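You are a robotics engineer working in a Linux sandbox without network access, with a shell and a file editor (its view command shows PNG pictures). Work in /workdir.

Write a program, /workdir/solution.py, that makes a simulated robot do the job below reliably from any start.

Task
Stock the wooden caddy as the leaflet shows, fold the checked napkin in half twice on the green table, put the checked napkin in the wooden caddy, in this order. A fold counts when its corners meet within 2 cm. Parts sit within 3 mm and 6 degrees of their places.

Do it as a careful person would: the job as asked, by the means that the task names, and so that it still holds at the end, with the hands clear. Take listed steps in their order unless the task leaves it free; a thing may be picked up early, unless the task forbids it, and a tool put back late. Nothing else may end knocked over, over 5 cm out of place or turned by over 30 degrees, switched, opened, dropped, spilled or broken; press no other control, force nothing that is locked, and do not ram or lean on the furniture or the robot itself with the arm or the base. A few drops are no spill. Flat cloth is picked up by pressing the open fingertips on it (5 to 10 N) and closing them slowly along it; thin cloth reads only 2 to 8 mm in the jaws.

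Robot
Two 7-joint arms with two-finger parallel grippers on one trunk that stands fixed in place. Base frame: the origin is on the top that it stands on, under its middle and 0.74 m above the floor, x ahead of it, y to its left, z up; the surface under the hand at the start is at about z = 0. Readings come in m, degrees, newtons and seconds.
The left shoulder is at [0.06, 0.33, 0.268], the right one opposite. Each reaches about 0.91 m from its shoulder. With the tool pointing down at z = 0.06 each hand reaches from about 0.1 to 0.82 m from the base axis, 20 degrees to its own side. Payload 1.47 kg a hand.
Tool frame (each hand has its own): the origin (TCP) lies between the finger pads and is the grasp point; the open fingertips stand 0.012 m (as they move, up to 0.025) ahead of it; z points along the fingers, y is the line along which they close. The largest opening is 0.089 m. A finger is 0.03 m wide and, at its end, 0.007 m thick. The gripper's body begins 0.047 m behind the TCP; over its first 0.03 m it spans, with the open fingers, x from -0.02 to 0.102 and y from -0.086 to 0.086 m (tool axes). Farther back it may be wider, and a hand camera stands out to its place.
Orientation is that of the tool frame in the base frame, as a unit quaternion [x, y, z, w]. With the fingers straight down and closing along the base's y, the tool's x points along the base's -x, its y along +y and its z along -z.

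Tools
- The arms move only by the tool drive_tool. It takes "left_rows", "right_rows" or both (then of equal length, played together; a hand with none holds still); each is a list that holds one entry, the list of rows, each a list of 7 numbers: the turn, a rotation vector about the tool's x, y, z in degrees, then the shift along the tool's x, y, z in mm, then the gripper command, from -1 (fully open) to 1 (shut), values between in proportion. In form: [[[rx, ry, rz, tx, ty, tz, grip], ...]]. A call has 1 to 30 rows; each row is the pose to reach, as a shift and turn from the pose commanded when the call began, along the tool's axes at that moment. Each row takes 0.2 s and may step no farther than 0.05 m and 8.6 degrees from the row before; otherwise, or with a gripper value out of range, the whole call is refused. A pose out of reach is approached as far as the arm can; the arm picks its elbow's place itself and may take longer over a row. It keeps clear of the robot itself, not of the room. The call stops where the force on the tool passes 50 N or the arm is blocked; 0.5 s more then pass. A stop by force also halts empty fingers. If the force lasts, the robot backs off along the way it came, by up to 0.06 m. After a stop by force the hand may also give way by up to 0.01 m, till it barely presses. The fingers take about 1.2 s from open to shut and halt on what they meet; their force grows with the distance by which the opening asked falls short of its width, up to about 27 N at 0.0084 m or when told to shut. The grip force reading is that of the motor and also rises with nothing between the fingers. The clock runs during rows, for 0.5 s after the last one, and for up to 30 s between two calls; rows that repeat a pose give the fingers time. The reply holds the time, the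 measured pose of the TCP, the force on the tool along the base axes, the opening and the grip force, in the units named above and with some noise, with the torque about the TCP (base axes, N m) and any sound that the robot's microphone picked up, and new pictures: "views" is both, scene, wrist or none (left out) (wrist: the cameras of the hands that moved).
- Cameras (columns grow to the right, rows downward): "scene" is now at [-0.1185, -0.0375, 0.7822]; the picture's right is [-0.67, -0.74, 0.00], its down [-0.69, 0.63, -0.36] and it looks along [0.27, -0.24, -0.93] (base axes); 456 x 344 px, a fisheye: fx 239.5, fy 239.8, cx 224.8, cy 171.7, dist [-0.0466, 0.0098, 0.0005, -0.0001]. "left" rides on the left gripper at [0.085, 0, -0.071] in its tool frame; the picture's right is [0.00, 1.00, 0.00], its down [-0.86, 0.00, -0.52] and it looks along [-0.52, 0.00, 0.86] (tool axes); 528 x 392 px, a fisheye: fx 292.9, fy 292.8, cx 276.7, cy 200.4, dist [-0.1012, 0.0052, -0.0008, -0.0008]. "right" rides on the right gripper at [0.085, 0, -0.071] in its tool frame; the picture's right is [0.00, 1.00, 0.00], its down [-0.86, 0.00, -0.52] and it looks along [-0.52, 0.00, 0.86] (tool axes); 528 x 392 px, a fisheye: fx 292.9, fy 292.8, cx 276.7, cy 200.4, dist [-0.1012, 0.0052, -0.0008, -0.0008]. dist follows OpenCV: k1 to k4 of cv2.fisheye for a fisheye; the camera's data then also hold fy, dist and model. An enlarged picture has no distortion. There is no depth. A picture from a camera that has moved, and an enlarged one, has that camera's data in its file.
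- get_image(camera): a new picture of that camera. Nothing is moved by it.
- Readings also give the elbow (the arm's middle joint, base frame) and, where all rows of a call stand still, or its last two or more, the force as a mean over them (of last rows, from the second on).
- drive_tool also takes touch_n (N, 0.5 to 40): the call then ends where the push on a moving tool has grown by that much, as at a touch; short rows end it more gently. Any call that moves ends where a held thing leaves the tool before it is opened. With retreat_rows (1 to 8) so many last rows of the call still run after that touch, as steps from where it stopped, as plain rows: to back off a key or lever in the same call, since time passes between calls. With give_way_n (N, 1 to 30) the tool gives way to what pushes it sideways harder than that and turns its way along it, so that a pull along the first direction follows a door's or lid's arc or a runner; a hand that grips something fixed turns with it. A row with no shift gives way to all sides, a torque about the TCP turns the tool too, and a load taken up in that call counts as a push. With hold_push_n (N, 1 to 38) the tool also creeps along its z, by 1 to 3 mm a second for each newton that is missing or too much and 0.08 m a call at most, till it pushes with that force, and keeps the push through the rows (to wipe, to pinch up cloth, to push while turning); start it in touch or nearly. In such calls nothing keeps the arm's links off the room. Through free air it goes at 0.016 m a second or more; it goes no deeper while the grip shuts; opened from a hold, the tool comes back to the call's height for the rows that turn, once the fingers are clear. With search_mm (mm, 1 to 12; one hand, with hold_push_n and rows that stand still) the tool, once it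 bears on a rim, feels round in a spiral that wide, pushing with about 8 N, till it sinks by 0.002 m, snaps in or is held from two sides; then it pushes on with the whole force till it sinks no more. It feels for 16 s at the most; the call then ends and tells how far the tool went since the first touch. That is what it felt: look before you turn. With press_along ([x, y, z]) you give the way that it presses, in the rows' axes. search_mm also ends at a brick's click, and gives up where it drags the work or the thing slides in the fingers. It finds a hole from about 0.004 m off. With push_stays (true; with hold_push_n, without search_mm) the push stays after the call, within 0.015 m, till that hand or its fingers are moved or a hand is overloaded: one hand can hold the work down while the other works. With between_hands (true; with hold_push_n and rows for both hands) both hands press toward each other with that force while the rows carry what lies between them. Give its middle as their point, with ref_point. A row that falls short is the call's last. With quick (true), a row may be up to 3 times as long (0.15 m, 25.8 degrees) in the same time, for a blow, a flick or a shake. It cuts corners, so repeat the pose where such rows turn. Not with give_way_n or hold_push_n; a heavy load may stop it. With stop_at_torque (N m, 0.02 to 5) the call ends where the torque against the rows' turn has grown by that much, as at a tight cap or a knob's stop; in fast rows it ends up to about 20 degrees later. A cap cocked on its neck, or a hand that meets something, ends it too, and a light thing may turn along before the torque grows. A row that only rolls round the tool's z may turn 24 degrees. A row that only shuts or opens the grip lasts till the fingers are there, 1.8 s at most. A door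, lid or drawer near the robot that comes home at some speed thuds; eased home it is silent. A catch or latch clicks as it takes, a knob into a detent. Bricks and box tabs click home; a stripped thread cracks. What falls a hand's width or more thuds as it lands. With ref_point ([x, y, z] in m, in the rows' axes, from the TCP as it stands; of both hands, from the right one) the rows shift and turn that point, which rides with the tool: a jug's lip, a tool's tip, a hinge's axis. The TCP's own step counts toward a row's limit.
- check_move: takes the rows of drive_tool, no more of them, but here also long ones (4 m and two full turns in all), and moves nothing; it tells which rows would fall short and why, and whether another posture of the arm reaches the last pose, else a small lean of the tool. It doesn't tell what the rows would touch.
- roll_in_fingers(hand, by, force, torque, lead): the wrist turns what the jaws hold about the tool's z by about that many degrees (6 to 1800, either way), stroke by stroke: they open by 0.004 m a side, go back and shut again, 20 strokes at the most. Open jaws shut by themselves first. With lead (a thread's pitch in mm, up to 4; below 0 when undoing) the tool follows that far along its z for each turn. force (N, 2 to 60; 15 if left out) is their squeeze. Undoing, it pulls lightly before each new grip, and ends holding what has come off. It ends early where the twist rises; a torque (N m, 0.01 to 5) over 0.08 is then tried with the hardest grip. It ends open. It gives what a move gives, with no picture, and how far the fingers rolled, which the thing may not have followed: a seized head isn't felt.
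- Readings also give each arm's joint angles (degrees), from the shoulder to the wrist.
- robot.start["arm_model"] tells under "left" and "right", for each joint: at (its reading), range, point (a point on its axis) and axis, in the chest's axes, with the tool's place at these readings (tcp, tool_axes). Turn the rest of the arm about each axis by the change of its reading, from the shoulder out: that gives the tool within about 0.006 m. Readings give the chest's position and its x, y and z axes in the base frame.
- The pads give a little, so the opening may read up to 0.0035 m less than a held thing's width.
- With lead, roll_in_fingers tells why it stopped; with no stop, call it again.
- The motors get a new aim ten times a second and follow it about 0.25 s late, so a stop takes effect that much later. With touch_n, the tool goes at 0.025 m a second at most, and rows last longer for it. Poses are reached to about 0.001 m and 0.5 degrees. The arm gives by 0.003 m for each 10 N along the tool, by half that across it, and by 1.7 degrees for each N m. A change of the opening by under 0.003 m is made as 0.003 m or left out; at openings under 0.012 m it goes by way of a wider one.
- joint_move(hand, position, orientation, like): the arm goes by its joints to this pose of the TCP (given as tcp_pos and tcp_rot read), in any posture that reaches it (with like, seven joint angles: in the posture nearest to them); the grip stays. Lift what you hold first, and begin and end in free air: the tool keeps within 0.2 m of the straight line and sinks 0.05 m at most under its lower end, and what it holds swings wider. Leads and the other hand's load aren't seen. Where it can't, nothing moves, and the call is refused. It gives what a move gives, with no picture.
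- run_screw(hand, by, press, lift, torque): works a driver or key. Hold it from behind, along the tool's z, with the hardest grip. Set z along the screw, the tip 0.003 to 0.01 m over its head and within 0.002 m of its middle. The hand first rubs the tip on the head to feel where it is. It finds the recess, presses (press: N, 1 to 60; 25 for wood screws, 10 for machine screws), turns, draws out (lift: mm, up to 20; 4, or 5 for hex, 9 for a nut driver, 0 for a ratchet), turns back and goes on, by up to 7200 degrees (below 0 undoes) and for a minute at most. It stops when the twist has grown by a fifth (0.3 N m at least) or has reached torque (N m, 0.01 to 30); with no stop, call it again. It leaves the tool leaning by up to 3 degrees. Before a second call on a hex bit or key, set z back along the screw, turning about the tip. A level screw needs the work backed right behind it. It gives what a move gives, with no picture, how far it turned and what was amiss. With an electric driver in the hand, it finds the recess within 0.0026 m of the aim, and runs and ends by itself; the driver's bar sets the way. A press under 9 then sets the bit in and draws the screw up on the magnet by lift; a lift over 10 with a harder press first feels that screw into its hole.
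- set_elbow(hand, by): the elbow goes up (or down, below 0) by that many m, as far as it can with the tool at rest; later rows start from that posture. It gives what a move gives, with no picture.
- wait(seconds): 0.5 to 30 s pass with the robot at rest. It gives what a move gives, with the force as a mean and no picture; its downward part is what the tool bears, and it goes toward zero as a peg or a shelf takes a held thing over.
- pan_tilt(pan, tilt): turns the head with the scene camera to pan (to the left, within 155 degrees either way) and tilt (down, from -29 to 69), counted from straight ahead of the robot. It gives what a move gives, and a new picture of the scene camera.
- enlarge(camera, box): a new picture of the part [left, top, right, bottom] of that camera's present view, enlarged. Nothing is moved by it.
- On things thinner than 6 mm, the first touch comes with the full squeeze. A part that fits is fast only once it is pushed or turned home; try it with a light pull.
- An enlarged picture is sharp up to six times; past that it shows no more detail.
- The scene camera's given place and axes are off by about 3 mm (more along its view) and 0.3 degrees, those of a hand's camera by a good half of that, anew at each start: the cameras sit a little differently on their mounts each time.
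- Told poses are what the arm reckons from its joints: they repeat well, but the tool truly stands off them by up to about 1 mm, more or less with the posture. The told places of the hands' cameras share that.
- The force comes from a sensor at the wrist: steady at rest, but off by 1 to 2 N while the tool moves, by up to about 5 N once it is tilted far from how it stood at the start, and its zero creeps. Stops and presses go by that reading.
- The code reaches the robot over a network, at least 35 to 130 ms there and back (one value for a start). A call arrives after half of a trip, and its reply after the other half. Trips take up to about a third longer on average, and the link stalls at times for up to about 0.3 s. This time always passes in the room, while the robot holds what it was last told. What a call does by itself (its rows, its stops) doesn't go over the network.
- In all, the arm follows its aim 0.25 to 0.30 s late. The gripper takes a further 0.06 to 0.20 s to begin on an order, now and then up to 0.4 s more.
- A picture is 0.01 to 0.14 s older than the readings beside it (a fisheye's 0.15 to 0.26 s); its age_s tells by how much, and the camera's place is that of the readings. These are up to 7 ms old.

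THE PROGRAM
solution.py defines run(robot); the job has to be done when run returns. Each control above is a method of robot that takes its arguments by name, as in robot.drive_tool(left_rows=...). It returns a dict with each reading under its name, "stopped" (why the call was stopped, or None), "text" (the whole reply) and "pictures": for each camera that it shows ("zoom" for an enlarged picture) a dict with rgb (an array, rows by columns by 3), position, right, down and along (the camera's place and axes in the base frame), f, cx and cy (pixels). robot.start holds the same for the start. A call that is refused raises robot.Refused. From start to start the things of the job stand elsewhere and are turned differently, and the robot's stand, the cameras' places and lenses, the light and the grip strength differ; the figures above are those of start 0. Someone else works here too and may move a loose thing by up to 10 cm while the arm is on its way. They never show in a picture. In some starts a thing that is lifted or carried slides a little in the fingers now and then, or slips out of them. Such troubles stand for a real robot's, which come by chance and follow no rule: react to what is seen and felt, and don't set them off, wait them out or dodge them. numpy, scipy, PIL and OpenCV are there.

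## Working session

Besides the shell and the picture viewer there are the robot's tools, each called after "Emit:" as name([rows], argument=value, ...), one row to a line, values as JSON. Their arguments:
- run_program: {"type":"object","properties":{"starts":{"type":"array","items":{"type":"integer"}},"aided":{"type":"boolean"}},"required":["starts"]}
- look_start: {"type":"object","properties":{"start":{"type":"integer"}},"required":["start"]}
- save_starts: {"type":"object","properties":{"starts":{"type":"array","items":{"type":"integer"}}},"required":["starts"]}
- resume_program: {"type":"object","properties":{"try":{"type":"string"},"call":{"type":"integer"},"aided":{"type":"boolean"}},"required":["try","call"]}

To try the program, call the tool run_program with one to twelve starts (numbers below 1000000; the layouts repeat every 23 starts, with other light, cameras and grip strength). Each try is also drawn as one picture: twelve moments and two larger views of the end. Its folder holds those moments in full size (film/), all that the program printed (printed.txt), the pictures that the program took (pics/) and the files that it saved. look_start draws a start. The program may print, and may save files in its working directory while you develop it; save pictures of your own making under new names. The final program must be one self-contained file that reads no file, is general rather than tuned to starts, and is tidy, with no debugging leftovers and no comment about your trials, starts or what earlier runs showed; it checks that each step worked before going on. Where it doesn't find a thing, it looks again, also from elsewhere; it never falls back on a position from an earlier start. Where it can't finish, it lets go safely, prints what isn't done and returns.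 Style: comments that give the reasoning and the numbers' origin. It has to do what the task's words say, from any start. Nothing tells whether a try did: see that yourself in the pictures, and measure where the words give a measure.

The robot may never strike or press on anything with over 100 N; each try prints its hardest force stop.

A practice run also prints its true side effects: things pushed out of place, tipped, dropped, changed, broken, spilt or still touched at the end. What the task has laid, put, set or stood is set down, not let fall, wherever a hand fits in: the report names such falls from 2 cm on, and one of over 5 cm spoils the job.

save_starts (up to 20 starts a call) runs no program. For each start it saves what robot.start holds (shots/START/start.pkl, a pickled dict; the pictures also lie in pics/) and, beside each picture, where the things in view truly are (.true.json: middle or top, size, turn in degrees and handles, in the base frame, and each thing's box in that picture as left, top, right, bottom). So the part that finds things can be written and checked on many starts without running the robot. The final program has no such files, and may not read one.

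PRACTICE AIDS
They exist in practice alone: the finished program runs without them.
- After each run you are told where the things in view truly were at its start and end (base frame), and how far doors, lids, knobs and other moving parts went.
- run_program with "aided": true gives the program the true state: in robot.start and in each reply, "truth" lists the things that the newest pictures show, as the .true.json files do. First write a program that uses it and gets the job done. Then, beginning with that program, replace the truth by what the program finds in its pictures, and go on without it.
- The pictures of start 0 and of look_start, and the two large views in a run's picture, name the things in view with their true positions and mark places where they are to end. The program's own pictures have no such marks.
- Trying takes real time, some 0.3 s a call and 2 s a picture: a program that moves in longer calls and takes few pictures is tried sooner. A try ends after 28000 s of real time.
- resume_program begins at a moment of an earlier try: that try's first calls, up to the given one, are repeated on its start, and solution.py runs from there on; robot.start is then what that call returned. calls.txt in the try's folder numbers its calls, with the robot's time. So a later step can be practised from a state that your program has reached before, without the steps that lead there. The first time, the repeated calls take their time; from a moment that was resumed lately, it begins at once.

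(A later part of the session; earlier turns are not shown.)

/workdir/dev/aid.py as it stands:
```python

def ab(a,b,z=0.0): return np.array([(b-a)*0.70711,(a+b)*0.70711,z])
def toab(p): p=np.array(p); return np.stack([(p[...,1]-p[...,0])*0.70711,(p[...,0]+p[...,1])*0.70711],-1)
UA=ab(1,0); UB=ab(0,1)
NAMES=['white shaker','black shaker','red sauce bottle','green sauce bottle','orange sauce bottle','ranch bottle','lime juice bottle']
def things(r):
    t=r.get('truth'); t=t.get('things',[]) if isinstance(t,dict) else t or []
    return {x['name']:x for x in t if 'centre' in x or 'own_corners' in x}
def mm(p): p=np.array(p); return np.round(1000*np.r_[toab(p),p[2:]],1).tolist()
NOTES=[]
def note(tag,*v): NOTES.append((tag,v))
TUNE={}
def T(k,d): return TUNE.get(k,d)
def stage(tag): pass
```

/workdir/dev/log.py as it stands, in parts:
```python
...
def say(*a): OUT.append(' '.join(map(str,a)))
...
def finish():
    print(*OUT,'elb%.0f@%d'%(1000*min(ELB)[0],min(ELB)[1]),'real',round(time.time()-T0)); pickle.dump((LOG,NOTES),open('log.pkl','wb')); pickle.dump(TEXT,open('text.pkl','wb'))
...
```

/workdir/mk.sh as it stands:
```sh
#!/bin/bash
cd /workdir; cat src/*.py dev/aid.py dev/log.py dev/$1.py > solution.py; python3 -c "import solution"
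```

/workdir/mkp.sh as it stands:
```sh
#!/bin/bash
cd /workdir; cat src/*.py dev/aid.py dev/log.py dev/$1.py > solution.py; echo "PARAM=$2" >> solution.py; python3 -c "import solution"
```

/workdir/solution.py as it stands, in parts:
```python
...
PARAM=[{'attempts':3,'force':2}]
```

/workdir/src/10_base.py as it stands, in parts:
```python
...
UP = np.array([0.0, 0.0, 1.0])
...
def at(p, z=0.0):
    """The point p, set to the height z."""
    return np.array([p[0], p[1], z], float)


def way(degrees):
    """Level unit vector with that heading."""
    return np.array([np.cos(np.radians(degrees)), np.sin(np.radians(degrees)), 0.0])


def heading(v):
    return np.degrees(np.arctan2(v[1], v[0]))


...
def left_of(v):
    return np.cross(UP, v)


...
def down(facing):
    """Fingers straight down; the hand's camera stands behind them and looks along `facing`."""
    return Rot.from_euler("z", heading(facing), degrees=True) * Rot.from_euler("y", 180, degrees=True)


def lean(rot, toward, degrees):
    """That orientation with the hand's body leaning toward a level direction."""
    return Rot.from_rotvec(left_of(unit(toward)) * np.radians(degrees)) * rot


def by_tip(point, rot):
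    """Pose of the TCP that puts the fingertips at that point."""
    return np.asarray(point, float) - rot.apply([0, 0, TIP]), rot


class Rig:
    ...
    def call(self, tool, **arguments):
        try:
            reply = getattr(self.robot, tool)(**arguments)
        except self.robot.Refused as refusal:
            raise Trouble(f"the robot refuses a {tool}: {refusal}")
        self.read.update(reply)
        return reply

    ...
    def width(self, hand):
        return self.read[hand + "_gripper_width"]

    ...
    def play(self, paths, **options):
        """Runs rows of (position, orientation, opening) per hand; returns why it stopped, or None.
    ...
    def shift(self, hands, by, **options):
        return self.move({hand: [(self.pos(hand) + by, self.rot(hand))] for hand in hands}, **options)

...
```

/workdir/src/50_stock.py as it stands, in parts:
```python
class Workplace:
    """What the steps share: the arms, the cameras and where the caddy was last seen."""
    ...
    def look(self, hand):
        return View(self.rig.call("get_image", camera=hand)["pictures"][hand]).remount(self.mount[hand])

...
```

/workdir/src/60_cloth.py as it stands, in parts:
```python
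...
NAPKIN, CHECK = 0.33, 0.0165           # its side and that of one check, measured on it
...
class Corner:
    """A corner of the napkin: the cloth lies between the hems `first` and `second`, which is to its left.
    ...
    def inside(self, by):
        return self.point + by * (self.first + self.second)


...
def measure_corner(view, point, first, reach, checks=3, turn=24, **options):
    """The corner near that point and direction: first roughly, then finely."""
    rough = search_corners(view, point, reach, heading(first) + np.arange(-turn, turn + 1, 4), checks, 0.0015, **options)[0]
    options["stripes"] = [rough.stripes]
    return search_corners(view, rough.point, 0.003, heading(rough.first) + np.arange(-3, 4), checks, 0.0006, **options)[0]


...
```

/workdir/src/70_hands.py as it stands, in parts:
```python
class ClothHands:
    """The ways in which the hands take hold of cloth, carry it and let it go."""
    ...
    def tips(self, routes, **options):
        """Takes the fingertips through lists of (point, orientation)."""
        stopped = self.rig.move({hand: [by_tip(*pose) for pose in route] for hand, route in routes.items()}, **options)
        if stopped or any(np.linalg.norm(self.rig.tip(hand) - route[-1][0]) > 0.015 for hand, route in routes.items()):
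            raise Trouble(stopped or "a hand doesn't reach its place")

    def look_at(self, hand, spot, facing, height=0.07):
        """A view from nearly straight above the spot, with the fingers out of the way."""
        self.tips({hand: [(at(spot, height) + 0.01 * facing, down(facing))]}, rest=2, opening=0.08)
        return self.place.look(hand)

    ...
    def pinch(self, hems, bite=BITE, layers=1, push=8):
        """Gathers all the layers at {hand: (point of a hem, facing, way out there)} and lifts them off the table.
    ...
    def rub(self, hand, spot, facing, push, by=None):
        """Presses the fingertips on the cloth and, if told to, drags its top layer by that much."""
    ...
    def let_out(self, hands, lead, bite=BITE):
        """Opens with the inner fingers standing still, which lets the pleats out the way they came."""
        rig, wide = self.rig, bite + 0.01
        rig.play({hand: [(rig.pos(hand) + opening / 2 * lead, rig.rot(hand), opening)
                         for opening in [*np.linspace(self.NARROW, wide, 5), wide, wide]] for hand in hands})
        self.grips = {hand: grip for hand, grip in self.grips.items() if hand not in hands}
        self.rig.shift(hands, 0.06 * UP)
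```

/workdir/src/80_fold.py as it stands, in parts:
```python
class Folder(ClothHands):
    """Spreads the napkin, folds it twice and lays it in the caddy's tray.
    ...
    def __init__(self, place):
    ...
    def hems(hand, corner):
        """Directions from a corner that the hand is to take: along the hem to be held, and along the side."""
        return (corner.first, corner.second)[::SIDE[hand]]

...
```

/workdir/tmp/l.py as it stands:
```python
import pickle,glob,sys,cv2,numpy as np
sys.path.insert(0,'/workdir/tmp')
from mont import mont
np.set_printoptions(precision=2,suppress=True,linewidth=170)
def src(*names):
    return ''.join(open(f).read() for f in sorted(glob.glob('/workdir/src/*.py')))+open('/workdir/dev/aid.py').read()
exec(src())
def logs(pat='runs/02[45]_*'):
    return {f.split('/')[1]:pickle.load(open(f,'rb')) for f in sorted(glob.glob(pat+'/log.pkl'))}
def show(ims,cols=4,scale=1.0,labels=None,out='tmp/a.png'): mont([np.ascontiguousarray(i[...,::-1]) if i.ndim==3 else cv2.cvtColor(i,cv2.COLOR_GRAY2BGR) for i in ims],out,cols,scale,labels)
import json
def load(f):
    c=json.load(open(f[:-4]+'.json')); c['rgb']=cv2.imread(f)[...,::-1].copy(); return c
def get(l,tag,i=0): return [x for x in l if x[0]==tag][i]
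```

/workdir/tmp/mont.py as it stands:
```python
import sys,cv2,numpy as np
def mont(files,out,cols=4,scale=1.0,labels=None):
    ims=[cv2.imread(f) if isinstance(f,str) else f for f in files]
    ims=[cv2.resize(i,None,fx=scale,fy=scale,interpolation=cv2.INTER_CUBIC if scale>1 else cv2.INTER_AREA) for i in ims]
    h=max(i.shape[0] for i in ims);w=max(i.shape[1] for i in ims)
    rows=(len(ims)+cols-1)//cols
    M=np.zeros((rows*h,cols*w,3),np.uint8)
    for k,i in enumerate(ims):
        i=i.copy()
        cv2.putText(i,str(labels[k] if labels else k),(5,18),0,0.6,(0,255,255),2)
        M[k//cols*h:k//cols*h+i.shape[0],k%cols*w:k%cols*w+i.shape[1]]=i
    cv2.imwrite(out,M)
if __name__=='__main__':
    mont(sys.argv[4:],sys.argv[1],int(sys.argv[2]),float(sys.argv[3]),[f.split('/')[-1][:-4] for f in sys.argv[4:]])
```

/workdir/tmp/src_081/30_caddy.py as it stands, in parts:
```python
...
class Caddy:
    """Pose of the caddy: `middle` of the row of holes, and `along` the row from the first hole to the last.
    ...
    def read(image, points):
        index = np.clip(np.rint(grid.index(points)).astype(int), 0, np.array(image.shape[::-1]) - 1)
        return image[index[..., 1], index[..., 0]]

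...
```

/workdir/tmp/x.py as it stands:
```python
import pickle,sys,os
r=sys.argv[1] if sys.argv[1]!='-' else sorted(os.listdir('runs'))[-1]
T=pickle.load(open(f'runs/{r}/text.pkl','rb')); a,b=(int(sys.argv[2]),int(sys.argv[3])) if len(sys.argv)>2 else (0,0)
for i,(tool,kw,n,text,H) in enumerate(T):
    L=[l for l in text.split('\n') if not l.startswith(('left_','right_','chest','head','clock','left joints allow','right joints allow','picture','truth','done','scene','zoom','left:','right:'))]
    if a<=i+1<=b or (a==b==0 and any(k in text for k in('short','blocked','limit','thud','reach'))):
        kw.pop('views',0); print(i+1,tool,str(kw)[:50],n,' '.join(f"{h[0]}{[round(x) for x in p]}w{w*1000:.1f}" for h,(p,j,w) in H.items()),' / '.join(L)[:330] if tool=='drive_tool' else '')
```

View /workdir/tmp/a.png

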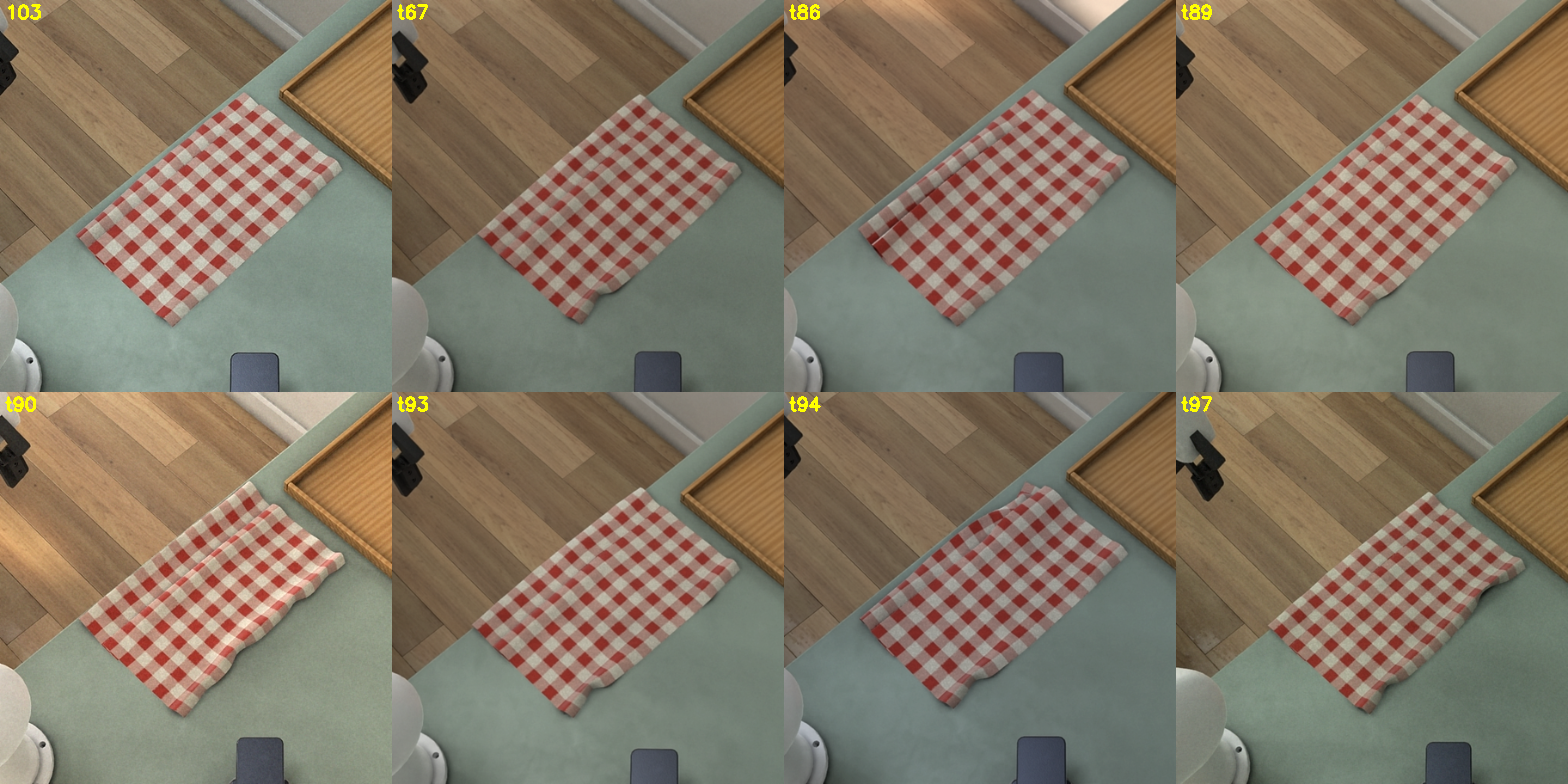

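```bash
cd /workdir; python3 - <<'E'
exec(open('tmp/l.py').read())
ims=[];lab=[]
for d in ['runs/089_start86','runs/089_start103','runs/086_start97','runs/086_start93']:
    LOG,N=pickle.load(open(d+'/log.pkl','rb'))
    ks=[k for t,v,k in N if t=='patch'][:1]+[k for t,v,k in N if t=='end'][:2]+[k for t,v,k in N if t=='over'][:1]
    for k in ks:
        ims.append(np.clip(LOG[k-1][1]['rgb']*1.3,0,255).astype(np.uint8)[0:330,60:480]); lab.append(d[-3:]+' '+LOG[k-1][0])
show(ims,4,1.0,lab)
E
```

```text
(no output)
```

View /workdir/tmp/a.png

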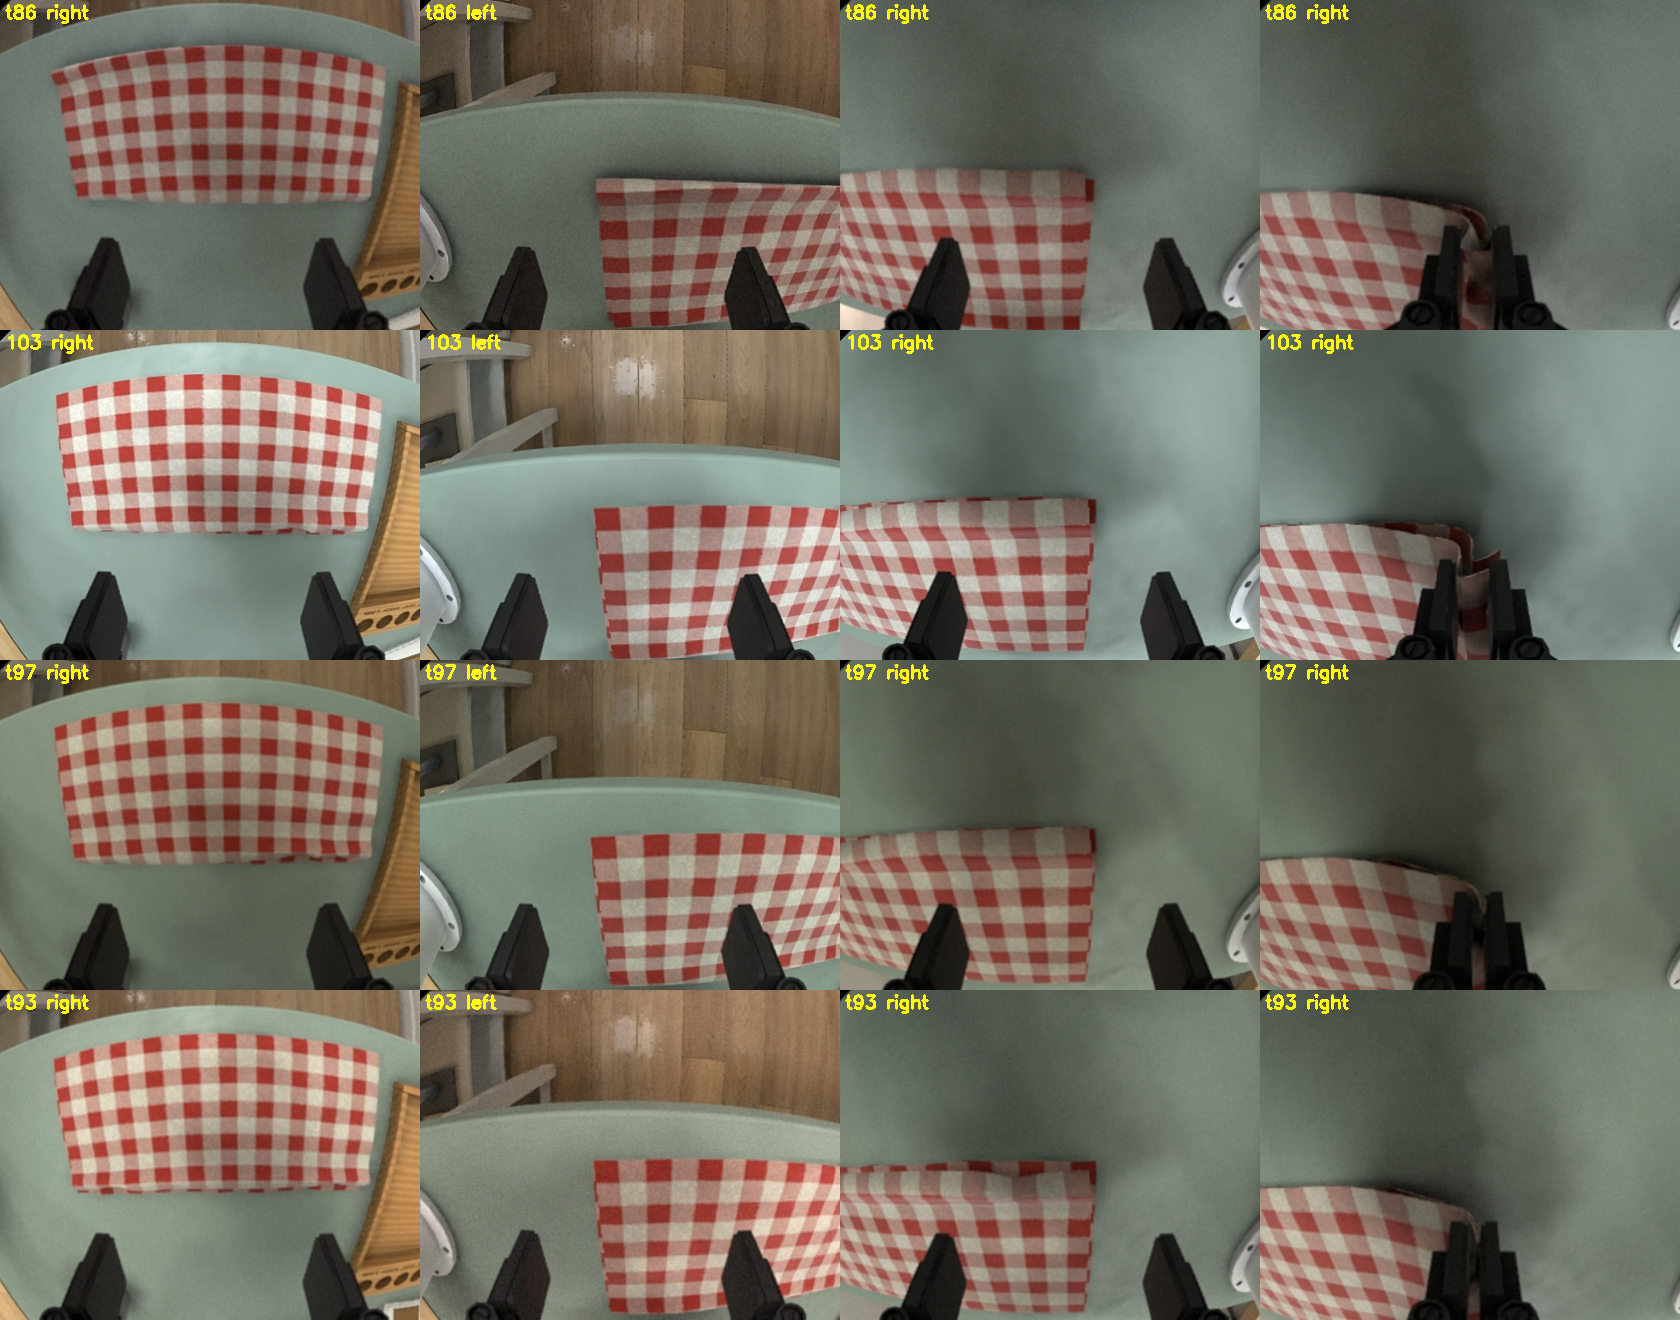

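```bash
cd /workdir; cat > dev/e22.py <<'E'
def run(robot):
    try:
        w=Workplace(robot); rig=w.rig; rig.call('wait',seconds=0.5)
        rig.opening['left']=0; rig.opening['right']=0.046
        f=ClothHands(w); hand='right'
        w.look('right')
        facing=way(114); out=left_of(facing); wide=0.046; rise=0.0006
        def rot(o): return lean(down(facing), out, min(12, np.degrees(rise / (o + 0.009))))
        tip, give = rig.tip(hand), rig.rot(hand) * rot(wide).inv()
        rows = [(*by_tip(tip - (wide - o) / 2 * out, give * rot(o)), o) for o in np.linspace(wide, f.NARROW, int(wide / 0.0045))]
        p=rows[1:] + [(*rows[-1][:2], 0)] * 2
        for part in (p[:3],p[3:6],p[6:9],p[9:]):
            rig.play({'right':part},hold_push_n=8); w.look('right')
        f.tips({hand: [(at(rig.tip(hand), 0.01), down(facing))]}); w.look('right')
        rig.shift(['right'],0.012*UP); w.look('right')
    except Exception: say(traceback.format_exc()[-600:])
    finish()
E
./mk.sh e22
```

```text
(no output)
```

Emit:
resume_program(try="086_start67", call=45)

```text
start 67: the program ran to its end; ended at 81 s after 14 calls; force stops 0; side effects: napkin is still touched; picture: runs/090_start67/film.png
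truly, at the start (base frame, m): white shaker middle [0.717, -0.297, 0.048], turned 135.0 degrees; black shaker middle [0.674, -0.419, 0.048], turned 135.0 degrees; red sauce bottle middle [0.552, -0.462, 0.055], turned 135.0 degrees; green sauce bottle middle [0.729, -0.364, 0.055], turned 135.0 degrees; orange sauce bottle middle [0.607, -0.407, 0.055], turned 135.0 degrees; ranch bottle middle [0.662, -0.352, 0.055], turned 135.0 degrees; lime juice bottle middle [0.619, -0.474, 0.055], turned 135.0 degrees; checked napkin middle [0.194, 0.027, 0.014], its own corners [[0.247, 0.031, 0.001], [0.231, -0.056, 0.004], [0.12, -0.092, 0.001], [0.168, 0.155, 0.001]], 35% lying open; green table top [0.214, -0.26, 0.0], turned 135.0 degrees; wooden caddy top [0.508, -0.227, 0.006], turned 135.0 degrees; table caddy leaflet middle [0.334, -0.637, 0.133], turned 153.0 degrees; wooden caddy middle [0.486, -0.249, 0.015], turned 135.0 degrees
truly, at the end (base frame, m): white shaker middle [0.717, -0.297, 0.048], turned 135.0 degrees; black shaker middle [0.674, -0.419, 0.048], turned 135.0 degrees; red sauce bottle middle [0.552, -0.462, 0.055], turned 135.0 degrees; green sauce bottle middle [0.729, -0.364, 0.055], turned 135.0 degrees; orange sauce bottle middle [0.607, -0.407, 0.055], turned 135.0 degrees; ranch bottle middle [0.662, -0.352, 0.055], turned 135.0 degrees; lime juice bottle middle [0.619, -0.474, 0.055], turned 135.0 degrees; checked napkin middle [0.188, 0.02, 0.015], its own corners [[0.247, 0.03, 0.001], [0.23, -0.055, 0.001], [0.102, -0.102, 0.019], [0.189, 0.13, 0.021]], 34% lying open; wooden caddy top [0.508, -0.227, 0.006], turned 135.0 degrees; wooden caddy middle [0.486, -0.249, 0.015], turned 135.0 degrees
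elb-246@13 real 74
```

```bash
cd /workdir; python3 - <<'E'
exec(open('tmp/l.py').read())
ims=[];lab=[]
for r,sel in (('090_start67',range(0,7)),('087_start67',[0,2])):
  LOG,N=pickle.load(open(f'runs/{r}/log.pkl','rb'))
  for i in sel:
    im=np.clip(LOG[i][1]['rgb']*1.4,0,255).astype(np.uint8)
    ims.append(cv2.resize(im[150:360,80:400],None,fx=1.6,fy=1.6)); lab.append(f'{r[:3]} {i}')
show(ims,3,1.0,lab)
E
```

```text
(no output)
```

View /workdir/tmp/a.png

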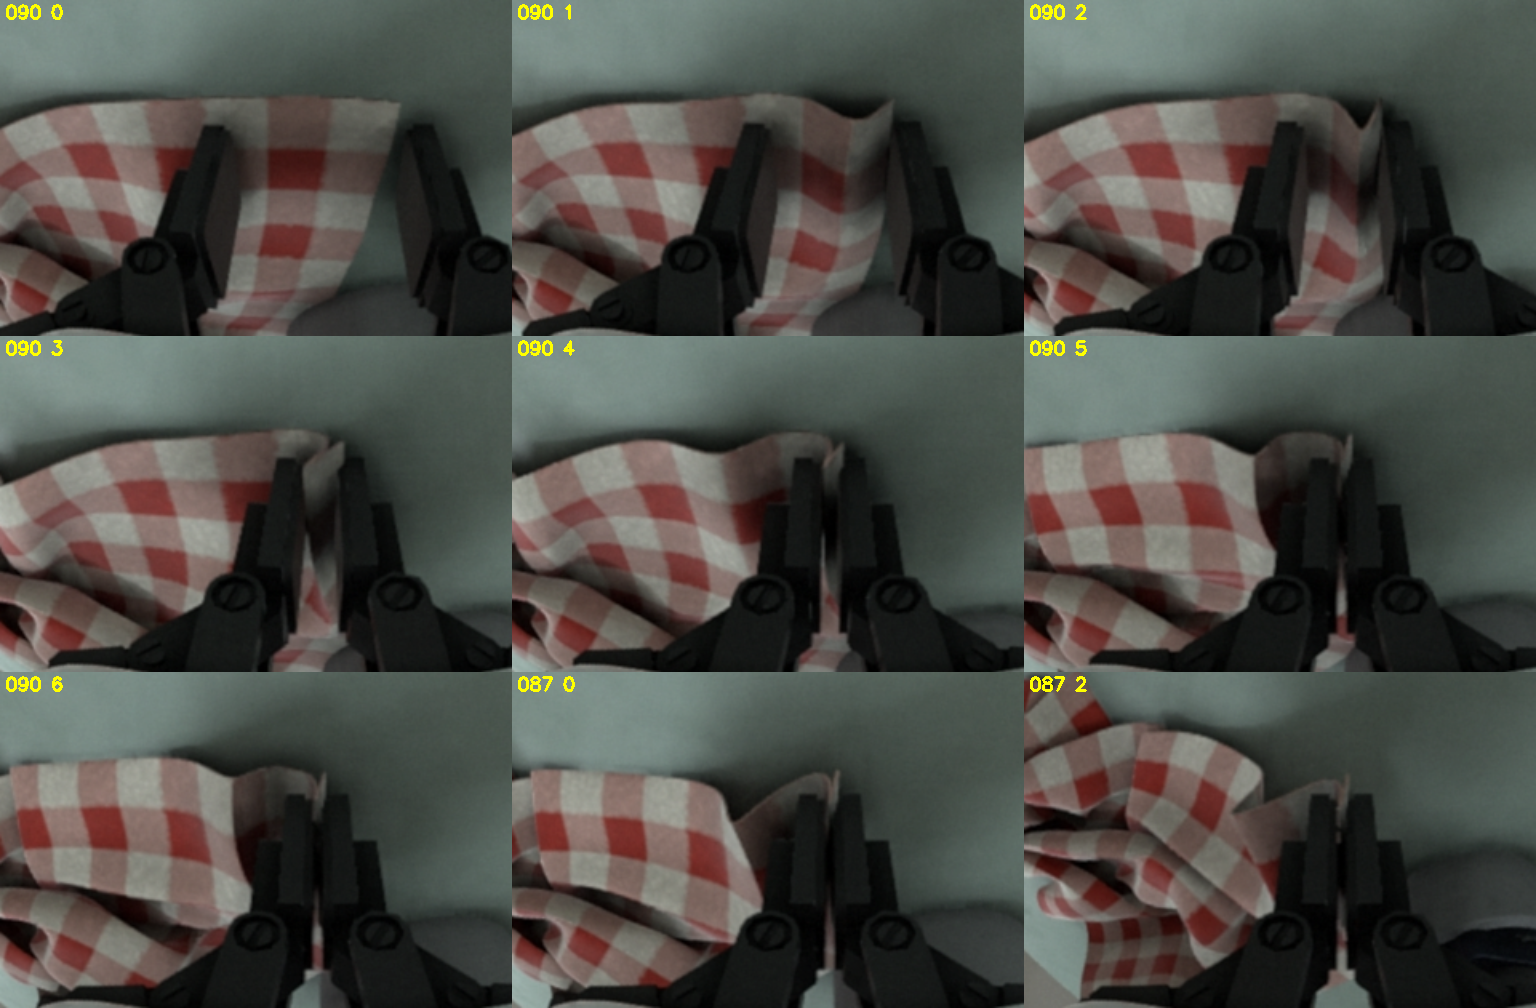

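```bash
cd /workdir; for r in 086_start103 081_start86 081_start89 081_start90; do echo $r; python3 tmp/x.py $r 40 54 | grep hold_push | cut -c1-110; done
cat > dev/e22.py <<'E'
def run(robot):
    try:
        w=Workplace(robot); rig=w.rig; rig.call('wait',seconds=0.5)
        rig.opening['left']=0; rig.opening['right']=0.046
        f=ClothHands(w); hand='right'
        facing=rig.facing(hand); out=left_of(facing); wide=0.046; rise=PARAM.get('rise',0.0006)
        def rot(o): return lean(down(facing), out, min(12, np.degrees(rise / (o + 0.009))))
        tip, give = rig.tip(hand), rig.rot(hand) * rot(wide).inv()
        rows = [(*by_tip(tip - (wide - o) / 2 * out, give * rot(o)), o) for o in np.linspace(wide, f.NARROW, int(wide / 0.0045))]
        p=rows[1:] + [(*rows[-1][:2], 0)] * 2
        rig.play({'right':p},hold_push_n=PARAM.get('push',8)); w.look('right'); say(rig.width(hand))
        for o,z in PARAM['way']:
            f.tips({hand: [(at(rig.tip(hand)+o*out, z), down(facing))]},step=0.01); w.look('right')
    except Exception: say(traceback.format_exc()[-600:])
    finish()
E
./mkp.sh e22 "{'way':[(0.015,0.002),(0.0,0.022),(-0.02,0.065)]}"
```

```text
086_start103
40 drive_tool {'hold_push_n': 8} [11] l[-40, 201, 26]w2.1 r[-119, 3, 96]w80.4 
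44 drive_tool {'hold_push_n': 8} [8] l[-40, 201, 45]w2.1 r[-115, -7, 24]w46.8 
45 drive_tool {'hold_push_n': 8} [4] l[-40, 201, 45]w2.1 r[-115, -6, 24]w47.3 
46 drive_tool {'hold_push_n': 8} [11] l[-40, 201, 45]w2.1 r[-120, 9, 26]w2.1 
081_start86
40 drive_tool {'hold_push_n': 8} [4] l[-26, 203, 24]w46.8 r[-120, 4, 95]w80.4 
41 drive_tool {'hold_push_n': 8} [11] l[-42, 203, 26]w2.4 r[-120, 4, 95]w80.4 
45 drive_tool {'hold_push_n': 8} [8] l[-41, 203, 44]w2.4 r[-118, -6, 24]w46.8 
46 drive_tool {'hold_push_n': 8} [4] l[-41, 203, 44]w2.4 r[-117, -5, 24]w46.8 
47 drive_tool {'hold_push_n': 8} [11] l[-41, 203, 44]w2.4 r[-122, 10, 26]w2.0 
081_start89
40 drive_tool {'hold_push_n': 8} [4] l[-26, 202, 24]w46.4 r[-119, 3, 96]w80.4 
41 drive_tool {'hold_push_n': 8} [4] l[-27, 201, 24]w46.7 r[-119, 3, 96]w80.4 
42 drive_tool {'hold_push_n': 8} [4] l[-26, 202, 24]w46.0 r[-119, 3, 96]w80.4 
43 drive_tool {'hold_push_n': 8} [11] l[-41, 201, 26]w2.4 r[-119, 3, 96]w80.4 
47 drive_tool {'hold_push_n': 8} [8] l[-41, 201, 44]w2.4 r[-115, -6, 24]w46.4 
48 drive_tool {'hold_push_n': 8} [11] l[-41, 201, 44]w2.4 r[-120, 9, 26]w4.4 
081_start90
40 drive_tool {'hold_push_n': 8} [4] l[-28, 200, 24]w46.2 r[-120, 0, 96]w79.9 
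41 drive_tool {'hold_push_n': 8} [11] l[-44, 198, 26]w2.4 r[-120, 0, 96]w79.9 
45 drive_tool {'hold_push_n': 8} [8] l[-43, 199, 44]w2.4 r[-108, -11, 24]w46.2 
46 drive_tool {'hold_push_n': 8} [11] l[-43, 199, 44]w2.4 r[-114, 3, 26]w2.0 
```

Emit:
resume_program(try="086_start67", call=45)

```text
start 67: the program ran to its end; ended at 80 s after 9 calls; force stops 0; side effects: napkin is still touched; picture: runs/091_start67/film.png
truly, at the start (base frame, m): white shaker middle [0.717, -0.297, 0.048], turned 135.0 degrees; black shaker middle [0.674, -0.419, 0.048], turned 135.0 degrees; red sauce bottle middle [0.552, -0.462, 0.055], turned 135.0 degrees; green sauce bottle middle [0.729, -0.364, 0.055], turned 135.0 degrees; orange sauce bottle middle [0.607, -0.407, 0.055], turned 135.0 degrees; ranch bottle middle [0.662, -0.352, 0.055], turned 135.0 degrees; lime juice bottle middle [0.619, -0.474, 0.055], turned 135.0 degrees; checked napkin middle [0.194, 0.027, 0.014], its own corners [[0.247, 0.031, 0.001], [0.231, -0.056, 0.004], [0.12, -0.092, 0.001], [0.168, 0.155, 0.001]], 35% lying open; green table top [0.214, -0.26, 0.0], turned 135.0 degrees; wooden caddy top [0.508, -0.227, 0.006], turned 135.0 degrees; table caddy leaflet middle [0.334, -0.637, 0.133], turned 153.0 degrees; wooden caddy middle [0.486, -0.249, 0.015], turned 135.0 degrees
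truly, at the end (base frame, m): white shaker middle [0.717, -0.297, 0.048], turned 135.0 degrees; black shaker middle [0.674, -0.419, 0.048], turned 135.0 degrees; red sauce bottle middle [0.552, -0.462, 0.055], turned 135.0 degrees; green sauce bottle middle [0.729, -0.364, 0.055], turned 135.0 degrees; orange sauce bottle middle [0.607, -0.407, 0.055], turned 135.0 degrees; ranch bottle middle [0.662, -0.352, 0.055], turned 135.0 degrees; lime juice bottle middle [0.619, -0.474, 0.055], turned 135.0 degrees; checked napkin middle [0.186, 0.02, 0.023], its own corners [[0.245, 0.029, 0.001], [0.23, -0.056, 0.001], [0.106, -0.099, 0.066], [0.189, 0.129, 0.021]], 33% lying open; wooden caddy top [0.508, -0.227, 0.006], turned 135.0 degrees; wooden caddy middle [0.486, -0.249, 0.015], turned 135.0 degrees
0.002 elb-295@8 real 72
```

```bash
cd /workdir; ./mkp.sh e22 "{'way':[(0.0,0.01),(0.0,0.022),(-0.005,0.065)],'push':5}"; cat > tmp/r.py <<'E'
# r.py runs: all right-hand pictures, cropped round the fingers
exec(open('tmp/l.py').read())
ims=[];lab=[]
for pat in sys.argv[1].split(','):
 for d in sorted(glob.glob(f'runs/{pat}*')):
  LOG,N=pickle.load(open(d+'/log.pkl','rb'))
  for i,l in enumerate(LOG):
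    if l[0]!='right': continue
    ims.append(np.clip(l[1]['rgb']*1.4,0,255).astype(np.uint8)[130:350,90:350]); lab.append(f'{d[5:8]} {i}')
show(ims,int(sys.argv[2]),float(sys.argv[3]),lab)
E
```

```text
(no output)
```

Emit:
resume_program(try="086_start67", call=45)

```text
start 67: the program ran to its end; ended at 79 s after 9 calls; force stops 0; side effects: napkin is still touched; picture: runs/092_start67/film.png
truly, at the start (base frame, m): white shaker middle [0.717, -0.297, 0.048], turned 135.0 degrees; black shaker middle [0.674, -0.419, 0.048], turned 135.0 degrees; red sauce bottle middle [0.552, -0.462, 0.055], turned 135.0 degrees; green sauce bottle middle [0.729, -0.364, 0.055], turned 135.0 degrees; orange sauce bottle middle [0.607, -0.407, 0.055], turned 135.0 degrees; ranch bottle middle [0.662, -0.352, 0.055], turned 135.0 degrees; lime juice bottle middle [0.619, -0.474, 0.055], turned 135.0 degrees; checked napkin middle [0.194, 0.027, 0.014], its own corners [[0.247, 0.031, 0.001], [0.231, -0.056, 0.004], [0.12, -0.092, 0.001], [0.168, 0.155, 0.001]], 35% lying open; green table top [0.214, -0.26, 0.0], turned 135.0 degrees; wooden caddy top [0.508, -0.227, 0.006], turned 135.0 degrees; table caddy leaflet middle [0.334, -0.637, 0.133], turned 153.0 degrees; wooden caddy middle [0.486, -0.249, 0.015], turned 135.0 degrees
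truly, at the end (base frame, m): white shaker middle [0.717, -0.297, 0.048], turned 135.0 degrees; black shaker middle [0.674, -0.419, 0.048], turned 135.0 degrees; red sauce bottle middle [0.552, -0.462, 0.055], turned 135.0 degrees; green sauce bottle middle [0.729, -0.364, 0.055], turned 135.0 degrees; orange sauce bottle middle [0.607, -0.407, 0.055], turned 135.0 degrees; ranch bottle middle [0.662, -0.352, 0.055], turned 135.0 degrees; lime juice bottle middle [0.619, -0.474, 0.055], turned 135.0 degrees; checked napkin middle [0.191, 0.022, 0.021], its own corners [[0.247, 0.031, 0.001], [0.232, -0.055, 0.001], [0.106, -0.099, 0.065], [0.189, 0.129, 0.021]], 33% lying open; wooden caddy top [0.508, -0.227, 0.006], turned 135.0 degrees; wooden caddy middle [0.486, -0.249, 0.015], turned 135.0 degrees
0.002 elb-298@8 real 60
```

```bash
cd /workdir; python3 tmp/r.py 091,092 4 1.3
```

```text
(no output)
```

View /workdir/tmp/a.png

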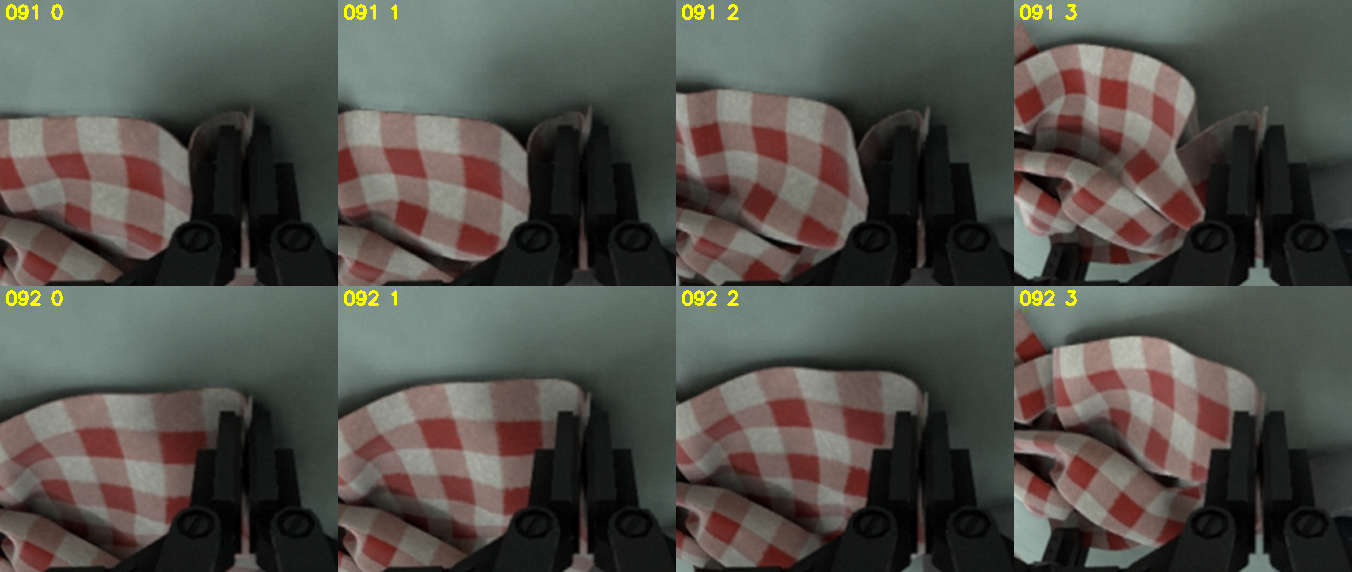

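```bash
cd /workdir; ./mkp.sh e22 "{'way':[(0.0,0.022),(-0.005,0.065)],'push':5,'rise':0.0008}"
```

```text
(no output)
```

Emit:
resume_program(try="086_start103", call=45)

```text
start 103: the program ran to its end; ended at 76 s after 7 calls; force stops 0; side effects: napkin is still touched; picture: runs/093_start103/film.png
truly, at the start (base frame, m): white shaker middle [0.717, -0.297, 0.048], turned 135.0 degrees; black shaker middle [0.674, -0.419, 0.048], turned 135.0 degrees; red sauce bottle middle [0.552, -0.462, 0.055], turned 135.0 degrees; green sauce bottle middle [0.729, -0.364, 0.055], turned 135.0 degrees; orange sauce bottle middle [0.607, -0.407, 0.055], turned 135.0 degrees; ranch bottle middle [0.662, -0.352, 0.055], turned 135.0 degrees; lime juice bottle middle [0.619, -0.474, 0.055], turned 135.0 degrees; checked napkin middle [0.194, 0.027, 0.014], its own corners [[0.247, 0.031, 0.001], [0.231, -0.055, 0.004], [0.12, -0.092, 0.001], [0.168, 0.155, 0.001]], 35% lying open; green table top [0.214, -0.26, 0.0], turned 135.0 degrees; wooden caddy top [0.508, -0.227, 0.006], turned 135.0 degrees; table caddy leaflet middle [0.293, -0.552, 0.133], turned 147.0 degrees; wooden caddy middle [0.486, -0.249, 0.015], turned 135.0 degrees
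truly, at the end (base frame, m): white shaker middle [0.717, -0.297, 0.048], turned 135.0 degrees; black shaker middle [0.674, -0.419, 0.048], turned 135.0 degrees; red sauce bottle middle [0.552, -0.462, 0.055], turned 135.0 degrees; green sauce bottle middle [0.729, -0.364, 0.055], turned 135.0 degrees; orange sauce bottle middle [0.607, -0.407, 0.055], turned 135.0 degrees; ranch bottle middle [0.662, -0.352, 0.055], turned 135.0 degrees; lime juice bottle middle [0.619, -0.474, 0.055], turned 135.0 degrees; checked napkin middle [0.187, 0.021, 0.024], its own corners [[0.247, 0.03, 0.001], [0.23, -0.056, 0.001], [0.106, -0.098, 0.065], [0.189, 0.13, 0.021]], 33% lying open; green table top [0.214, -0.26, 0.0], turned 135.0 degrees; wooden caddy top [0.508, -0.227, 0.006], turned 135.0 degrees; wooden caddy middle [0.486, -0.249, 0.015], turned 135.0 degrees
0.0021 elb-295@6 real 180
```

Emit:
resume_program(try="081_start86", call=46)

```text
start 86: the program ran to its end; ended at 81 s after 7 calls; force stops 0; side effects: napkin is still touched; picture: runs/094_start86/film.png
truly, at the start (base frame, m): white shaker middle [0.717, -0.297, 0.048], turned 135.0 degrees; black shaker middle [0.674, -0.419, 0.048], turned 135.0 degrees; red sauce bottle middle [0.552, -0.462, 0.055], turned 135.0 degrees; green sauce bottle middle [0.729, -0.364, 0.055], turned 135.0 degrees; orange sauce bottle middle [0.607, -0.407, 0.055], turned 135.0 degrees; ranch bottle middle [0.662, -0.352, 0.055], turned 135.0 degrees; lime juice bottle middle [0.619, -0.474, 0.055], turned 135.0 degrees; checked napkin middle [0.194, 0.027, 0.014], its own corners [[0.247, 0.031, 0.001], [0.231, -0.055, 0.004], [0.12, -0.092, 0.001], [0.168, 0.155, 0.001]], 35%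 lying open; green table top [0.214, -0.26, 0.0], turned 135.0 degrees; wooden caddy top [0.508, -0.227, 0.006], turned 135.0 degrees; table caddy leaflet middle [0.272, -0.558, 0.133], turned 147.0 degrees; wooden caddy middle [0.486, -0.249, 0.015], turned 135.0 degrees; bottle board middle [0.654, -0.399, 0.004], turned 135.0 degrees
truly, at the end (base frame, m): white shaker middle [0.717, -0.297, 0.048], turned 135.0 degrees; black shaker middle [0.674, -0.419, 0.048], turned 135.0 degrees; red sauce bottle middle [0.552, -0.462, 0.055], turned 135.0 degrees; green sauce bottle middle [0.729, -0.364, 0.055], turned 135.0 degrees; orange sauce bottle middle [0.607, -0.407, 0.055], turned 135.0 degrees; ranch bottle middle [0.662, -0.352, 0.055], turned 135.0 degrees; lime juice bottle middle [0.619, -0.474, 0.055], turned 135.0 degrees; checked napkin middle [0.191, 0.022, 0.021], its own corners [[0.247, 0.031, 0.001], [0.229, -0.057, 0.003], [0.108, -0.099, 0.066], [0.189, 0.129, 0.021]], 33% lying open; green table top [0.214, -0.26, 0.0], turned 135.0 degrees; wooden caddy top [0.508, -0.227, 0.006], turned 135.0 degrees; wooden caddy middle [0.486, -0.249, 0.015], turned 135.0 degrees
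0.0024 elb-298@6 real 189
```

```bash
cd /workdir; ./mkp.sh e22 "{'way':[(0.0,0.022),(-0.005,0.065)],'push':8,'rise':0.0008}"
```

```text
(no output)
```

Emit:
resume_program(try="086_start103", call=45)

```text
start 103: the program ran to its end; ended at 76 s after 7 calls; force stops 0; side effects: napkin is still touched; picture: runs/095_start103/film.png
truly, at the start (base frame, m): white shaker middle [0.717, -0.297, 0.048], turned 135.0 degrees; black shaker middle [0.674, -0.419, 0.048], turned 135.0 degrees; red sauce bottle middle [0.552, -0.462, 0.055], turned 135.0 degrees; green sauce bottle middle [0.729, -0.364, 0.055], turned 135.0 degrees; orange sauce bottle middle [0.607, -0.407, 0.055], turned 135.0 degrees; ranch bottle middle [0.662, -0.352, 0.055], turned 135.0 degrees; lime juice bottle middle [0.619, -0.474, 0.055], turned 135.0 degrees; checked napkin middle [0.194, 0.027, 0.014], its own corners [[0.247, 0.031, 0.001], [0.231, -0.055, 0.004], [0.12, -0.092, 0.001], [0.168, 0.155, 0.001]], 35% lying open; green table top [0.214, -0.26, 0.0], turned 135.0 degrees; wooden caddy top [0.508, -0.227, 0.006], turned 135.0 degrees; table caddy leaflet middle [0.293, -0.552, 0.133], turned 147.0 degrees; wooden caddy middle [0.486, -0.249, 0.015], turned 135.0 degrees
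truly, at the end (base frame, m): white shaker middle [0.717, -0.297, 0.048], turned 135.0 degrees; black shaker middle [0.674, -0.419, 0.048], turned 135.0 degrees; red sauce bottle middle [0.552, -0.462, 0.055], turned 135.0 degrees; green sauce bottle middle [0.729, -0.364, 0.055], turned 135.0 degrees; orange sauce bottle middle [0.607, -0.407, 0.055], turned 135.0 degrees; ranch bottle middle [0.662, -0.352, 0.055], turned 135.0 degrees; lime juice bottle middle [0.619, -0.474, 0.055], turned 135.0 degrees; checked napkin middle [0.187, 0.021, 0.023], its own corners [[0.247, 0.03, 0.001], [0.23, -0.056, 0.001], [0.106, -0.099, 0.066], [0.189, 0.13, 0.021]], 33% lying open; wooden caddy top [0.508, -0.227, 0.006], turned 135.0 degrees; wooden caddy middle [0.486, -0.249, 0.015], turned 135.0 degrees
0.0021 elb-296@6 real 32
```

Emit:
resume_program(try="081_start86", call=46)

```text
start 86: the program ran to its end; ended at 81 s after 7 calls; force stops 0; side effects: napkin is still touched; picture: runs/096_start86/film.png
truly, at the start (base frame, m): white shaker middle [0.717, -0.297, 0.048], turned 135.0 degrees; black shaker middle [0.674, -0.419, 0.048], turned 135.0 degrees; red sauce bottle middle [0.552, -0.462, 0.055], turned 135.0 degrees; green sauce bottle middle [0.729, -0.364, 0.055], turned 135.0 degrees; orange sauce bottle middle [0.607, -0.407, 0.055], turned 135.0 degrees; ranch bottle middle [0.662, -0.352, 0.055], turned 135.0 degrees; lime juice bottle middle [0.619, -0.474, 0.055], turned 135.0 degrees; checked napkin middle [0.194, 0.027, 0.014], its own corners [[0.247, 0.031, 0.001], [0.231, -0.055, 0.004], [0.12, -0.092, 0.001], [0.168, 0.155, 0.001]], 35% lying open; green table top [0.214, -0.26, 0.0], turned 135.0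 degrees; wooden caddy top [0.508, -0.227, 0.006], turned 135.0 degrees; table caddy leaflet middle [0.272, -0.558, 0.133], turned 147.0 degrees; wooden caddy middle [0.486, -0.249, 0.015], turned 135.0 degrees; bottle board middle [0.654, -0.399, 0.004], turned 135.0 degrees
truly, at the end (base frame, m): white shaker middle [0.717, -0.297, 0.048], turned 135.0 degrees; black shaker middle [0.674, -0.419, 0.048], turned 135.0 degrees; red sauce bottle middle [0.552, -0.462, 0.055], turned 135.0 degrees; green sauce bottle middle [0.729, -0.364, 0.055], turned 135.0 degrees; orange sauce bottle middle [0.607, -0.407, 0.055], turned 135.0 degrees; ranch bottle middle [0.662, -0.352, 0.055], turned 135.0 degrees; lime juice bottle middle [0.619, -0.474, 0.055], turned 135.0 degrees; checked napkin middle [0.191, 0.022, 0.021], its own corners [[0.247, 0.031, 0.001], [0.229, -0.057, 0.004], [0.107, -0.099, 0.066], [0.189, 0.129, 0.021]], 33% lying open; wooden caddy top [0.508, -0.227, 0.006], turned 135.0 degrees; wooden caddy middle [0.486, -0.249, 0.015], turned 135.0 degrees
0.0024 elb-298@6 real 52
```

```bash
cd /workdir; python3 tmp/r.py 093,094,095,096 6 1.0
```

```text
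(no output)
```

View /workdir/tmp/a.png

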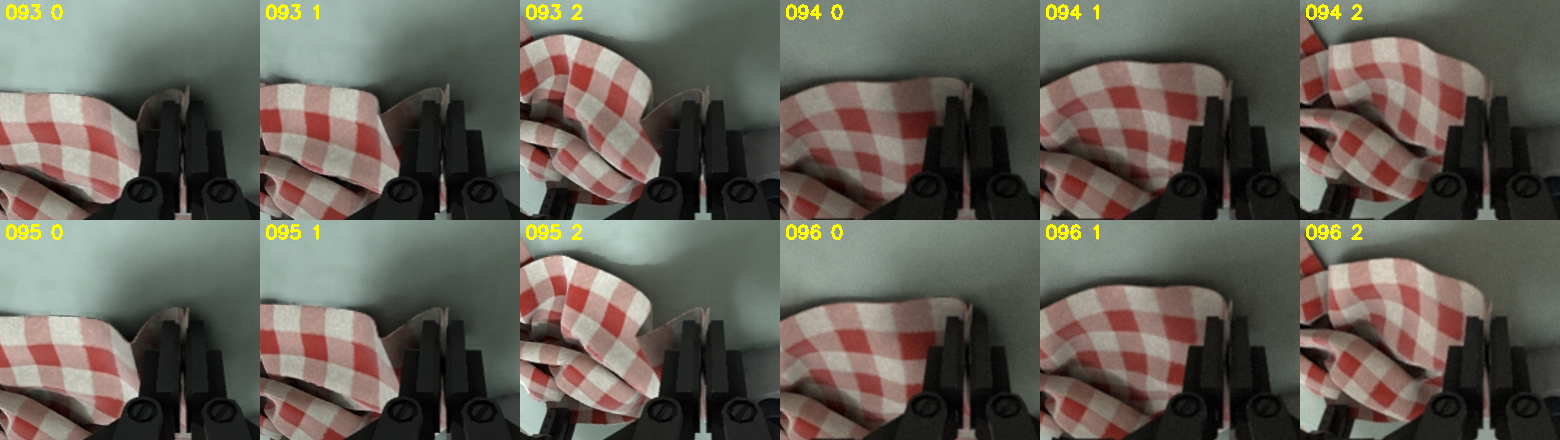

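```bash
cd /workdir; cat > dev/e23.py <<'E'
def run(robot):
    try:
        w=Workplace(robot); rig=w.rig; rig.call('wait',seconds=0.5)
        rig.opening['left']=0; rig.opening['right']=0
        f=Folder.__new__(Folder); ClothHands.__init__(f,w); hand='right'; w.caddy=Caddy(ab(-0.5196,0.038),UA)
        facing=rig.facing(hand); out=left_of(facing)
        w.look(hand)
        f.let_out([hand],out)
        c=Corner(np.array([0.072,-0.117,0.003]),-out,(0,0),0)
        def see(c):
            view = f.look_at(hand, c.inside(CHECK), f.facing(hand, c))
            c = measure_corner(view, c.point, c.first, 0.02, 2)
            wider = measure_corner(view, c.point, c.first, 0.003, 4, 4, stripes=[c.stripes]); say('%.2f %.2f'%(c.misfit,wider.misfit),mm(c.point),'%.0f'%heading(wider.second))
            return wider
        c=see(c)
        along,inward=f.hems(hand,c)
        f.rub(hand,c.point+0.012*along+0.065*inward,along,3,-0.015*along)
        c=see(c)
        along,inward=f.hems(hand,c)
        f.pinch({hand: (c.point + f.INSET * along, along, -inward)}); rig.shift([hand],0.012*UP); w.look(hand)
    except Exception: say(traceback.format_exc()[-600:])
    finish()
E
./mk.sh e23
```

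```text
(no output)
```

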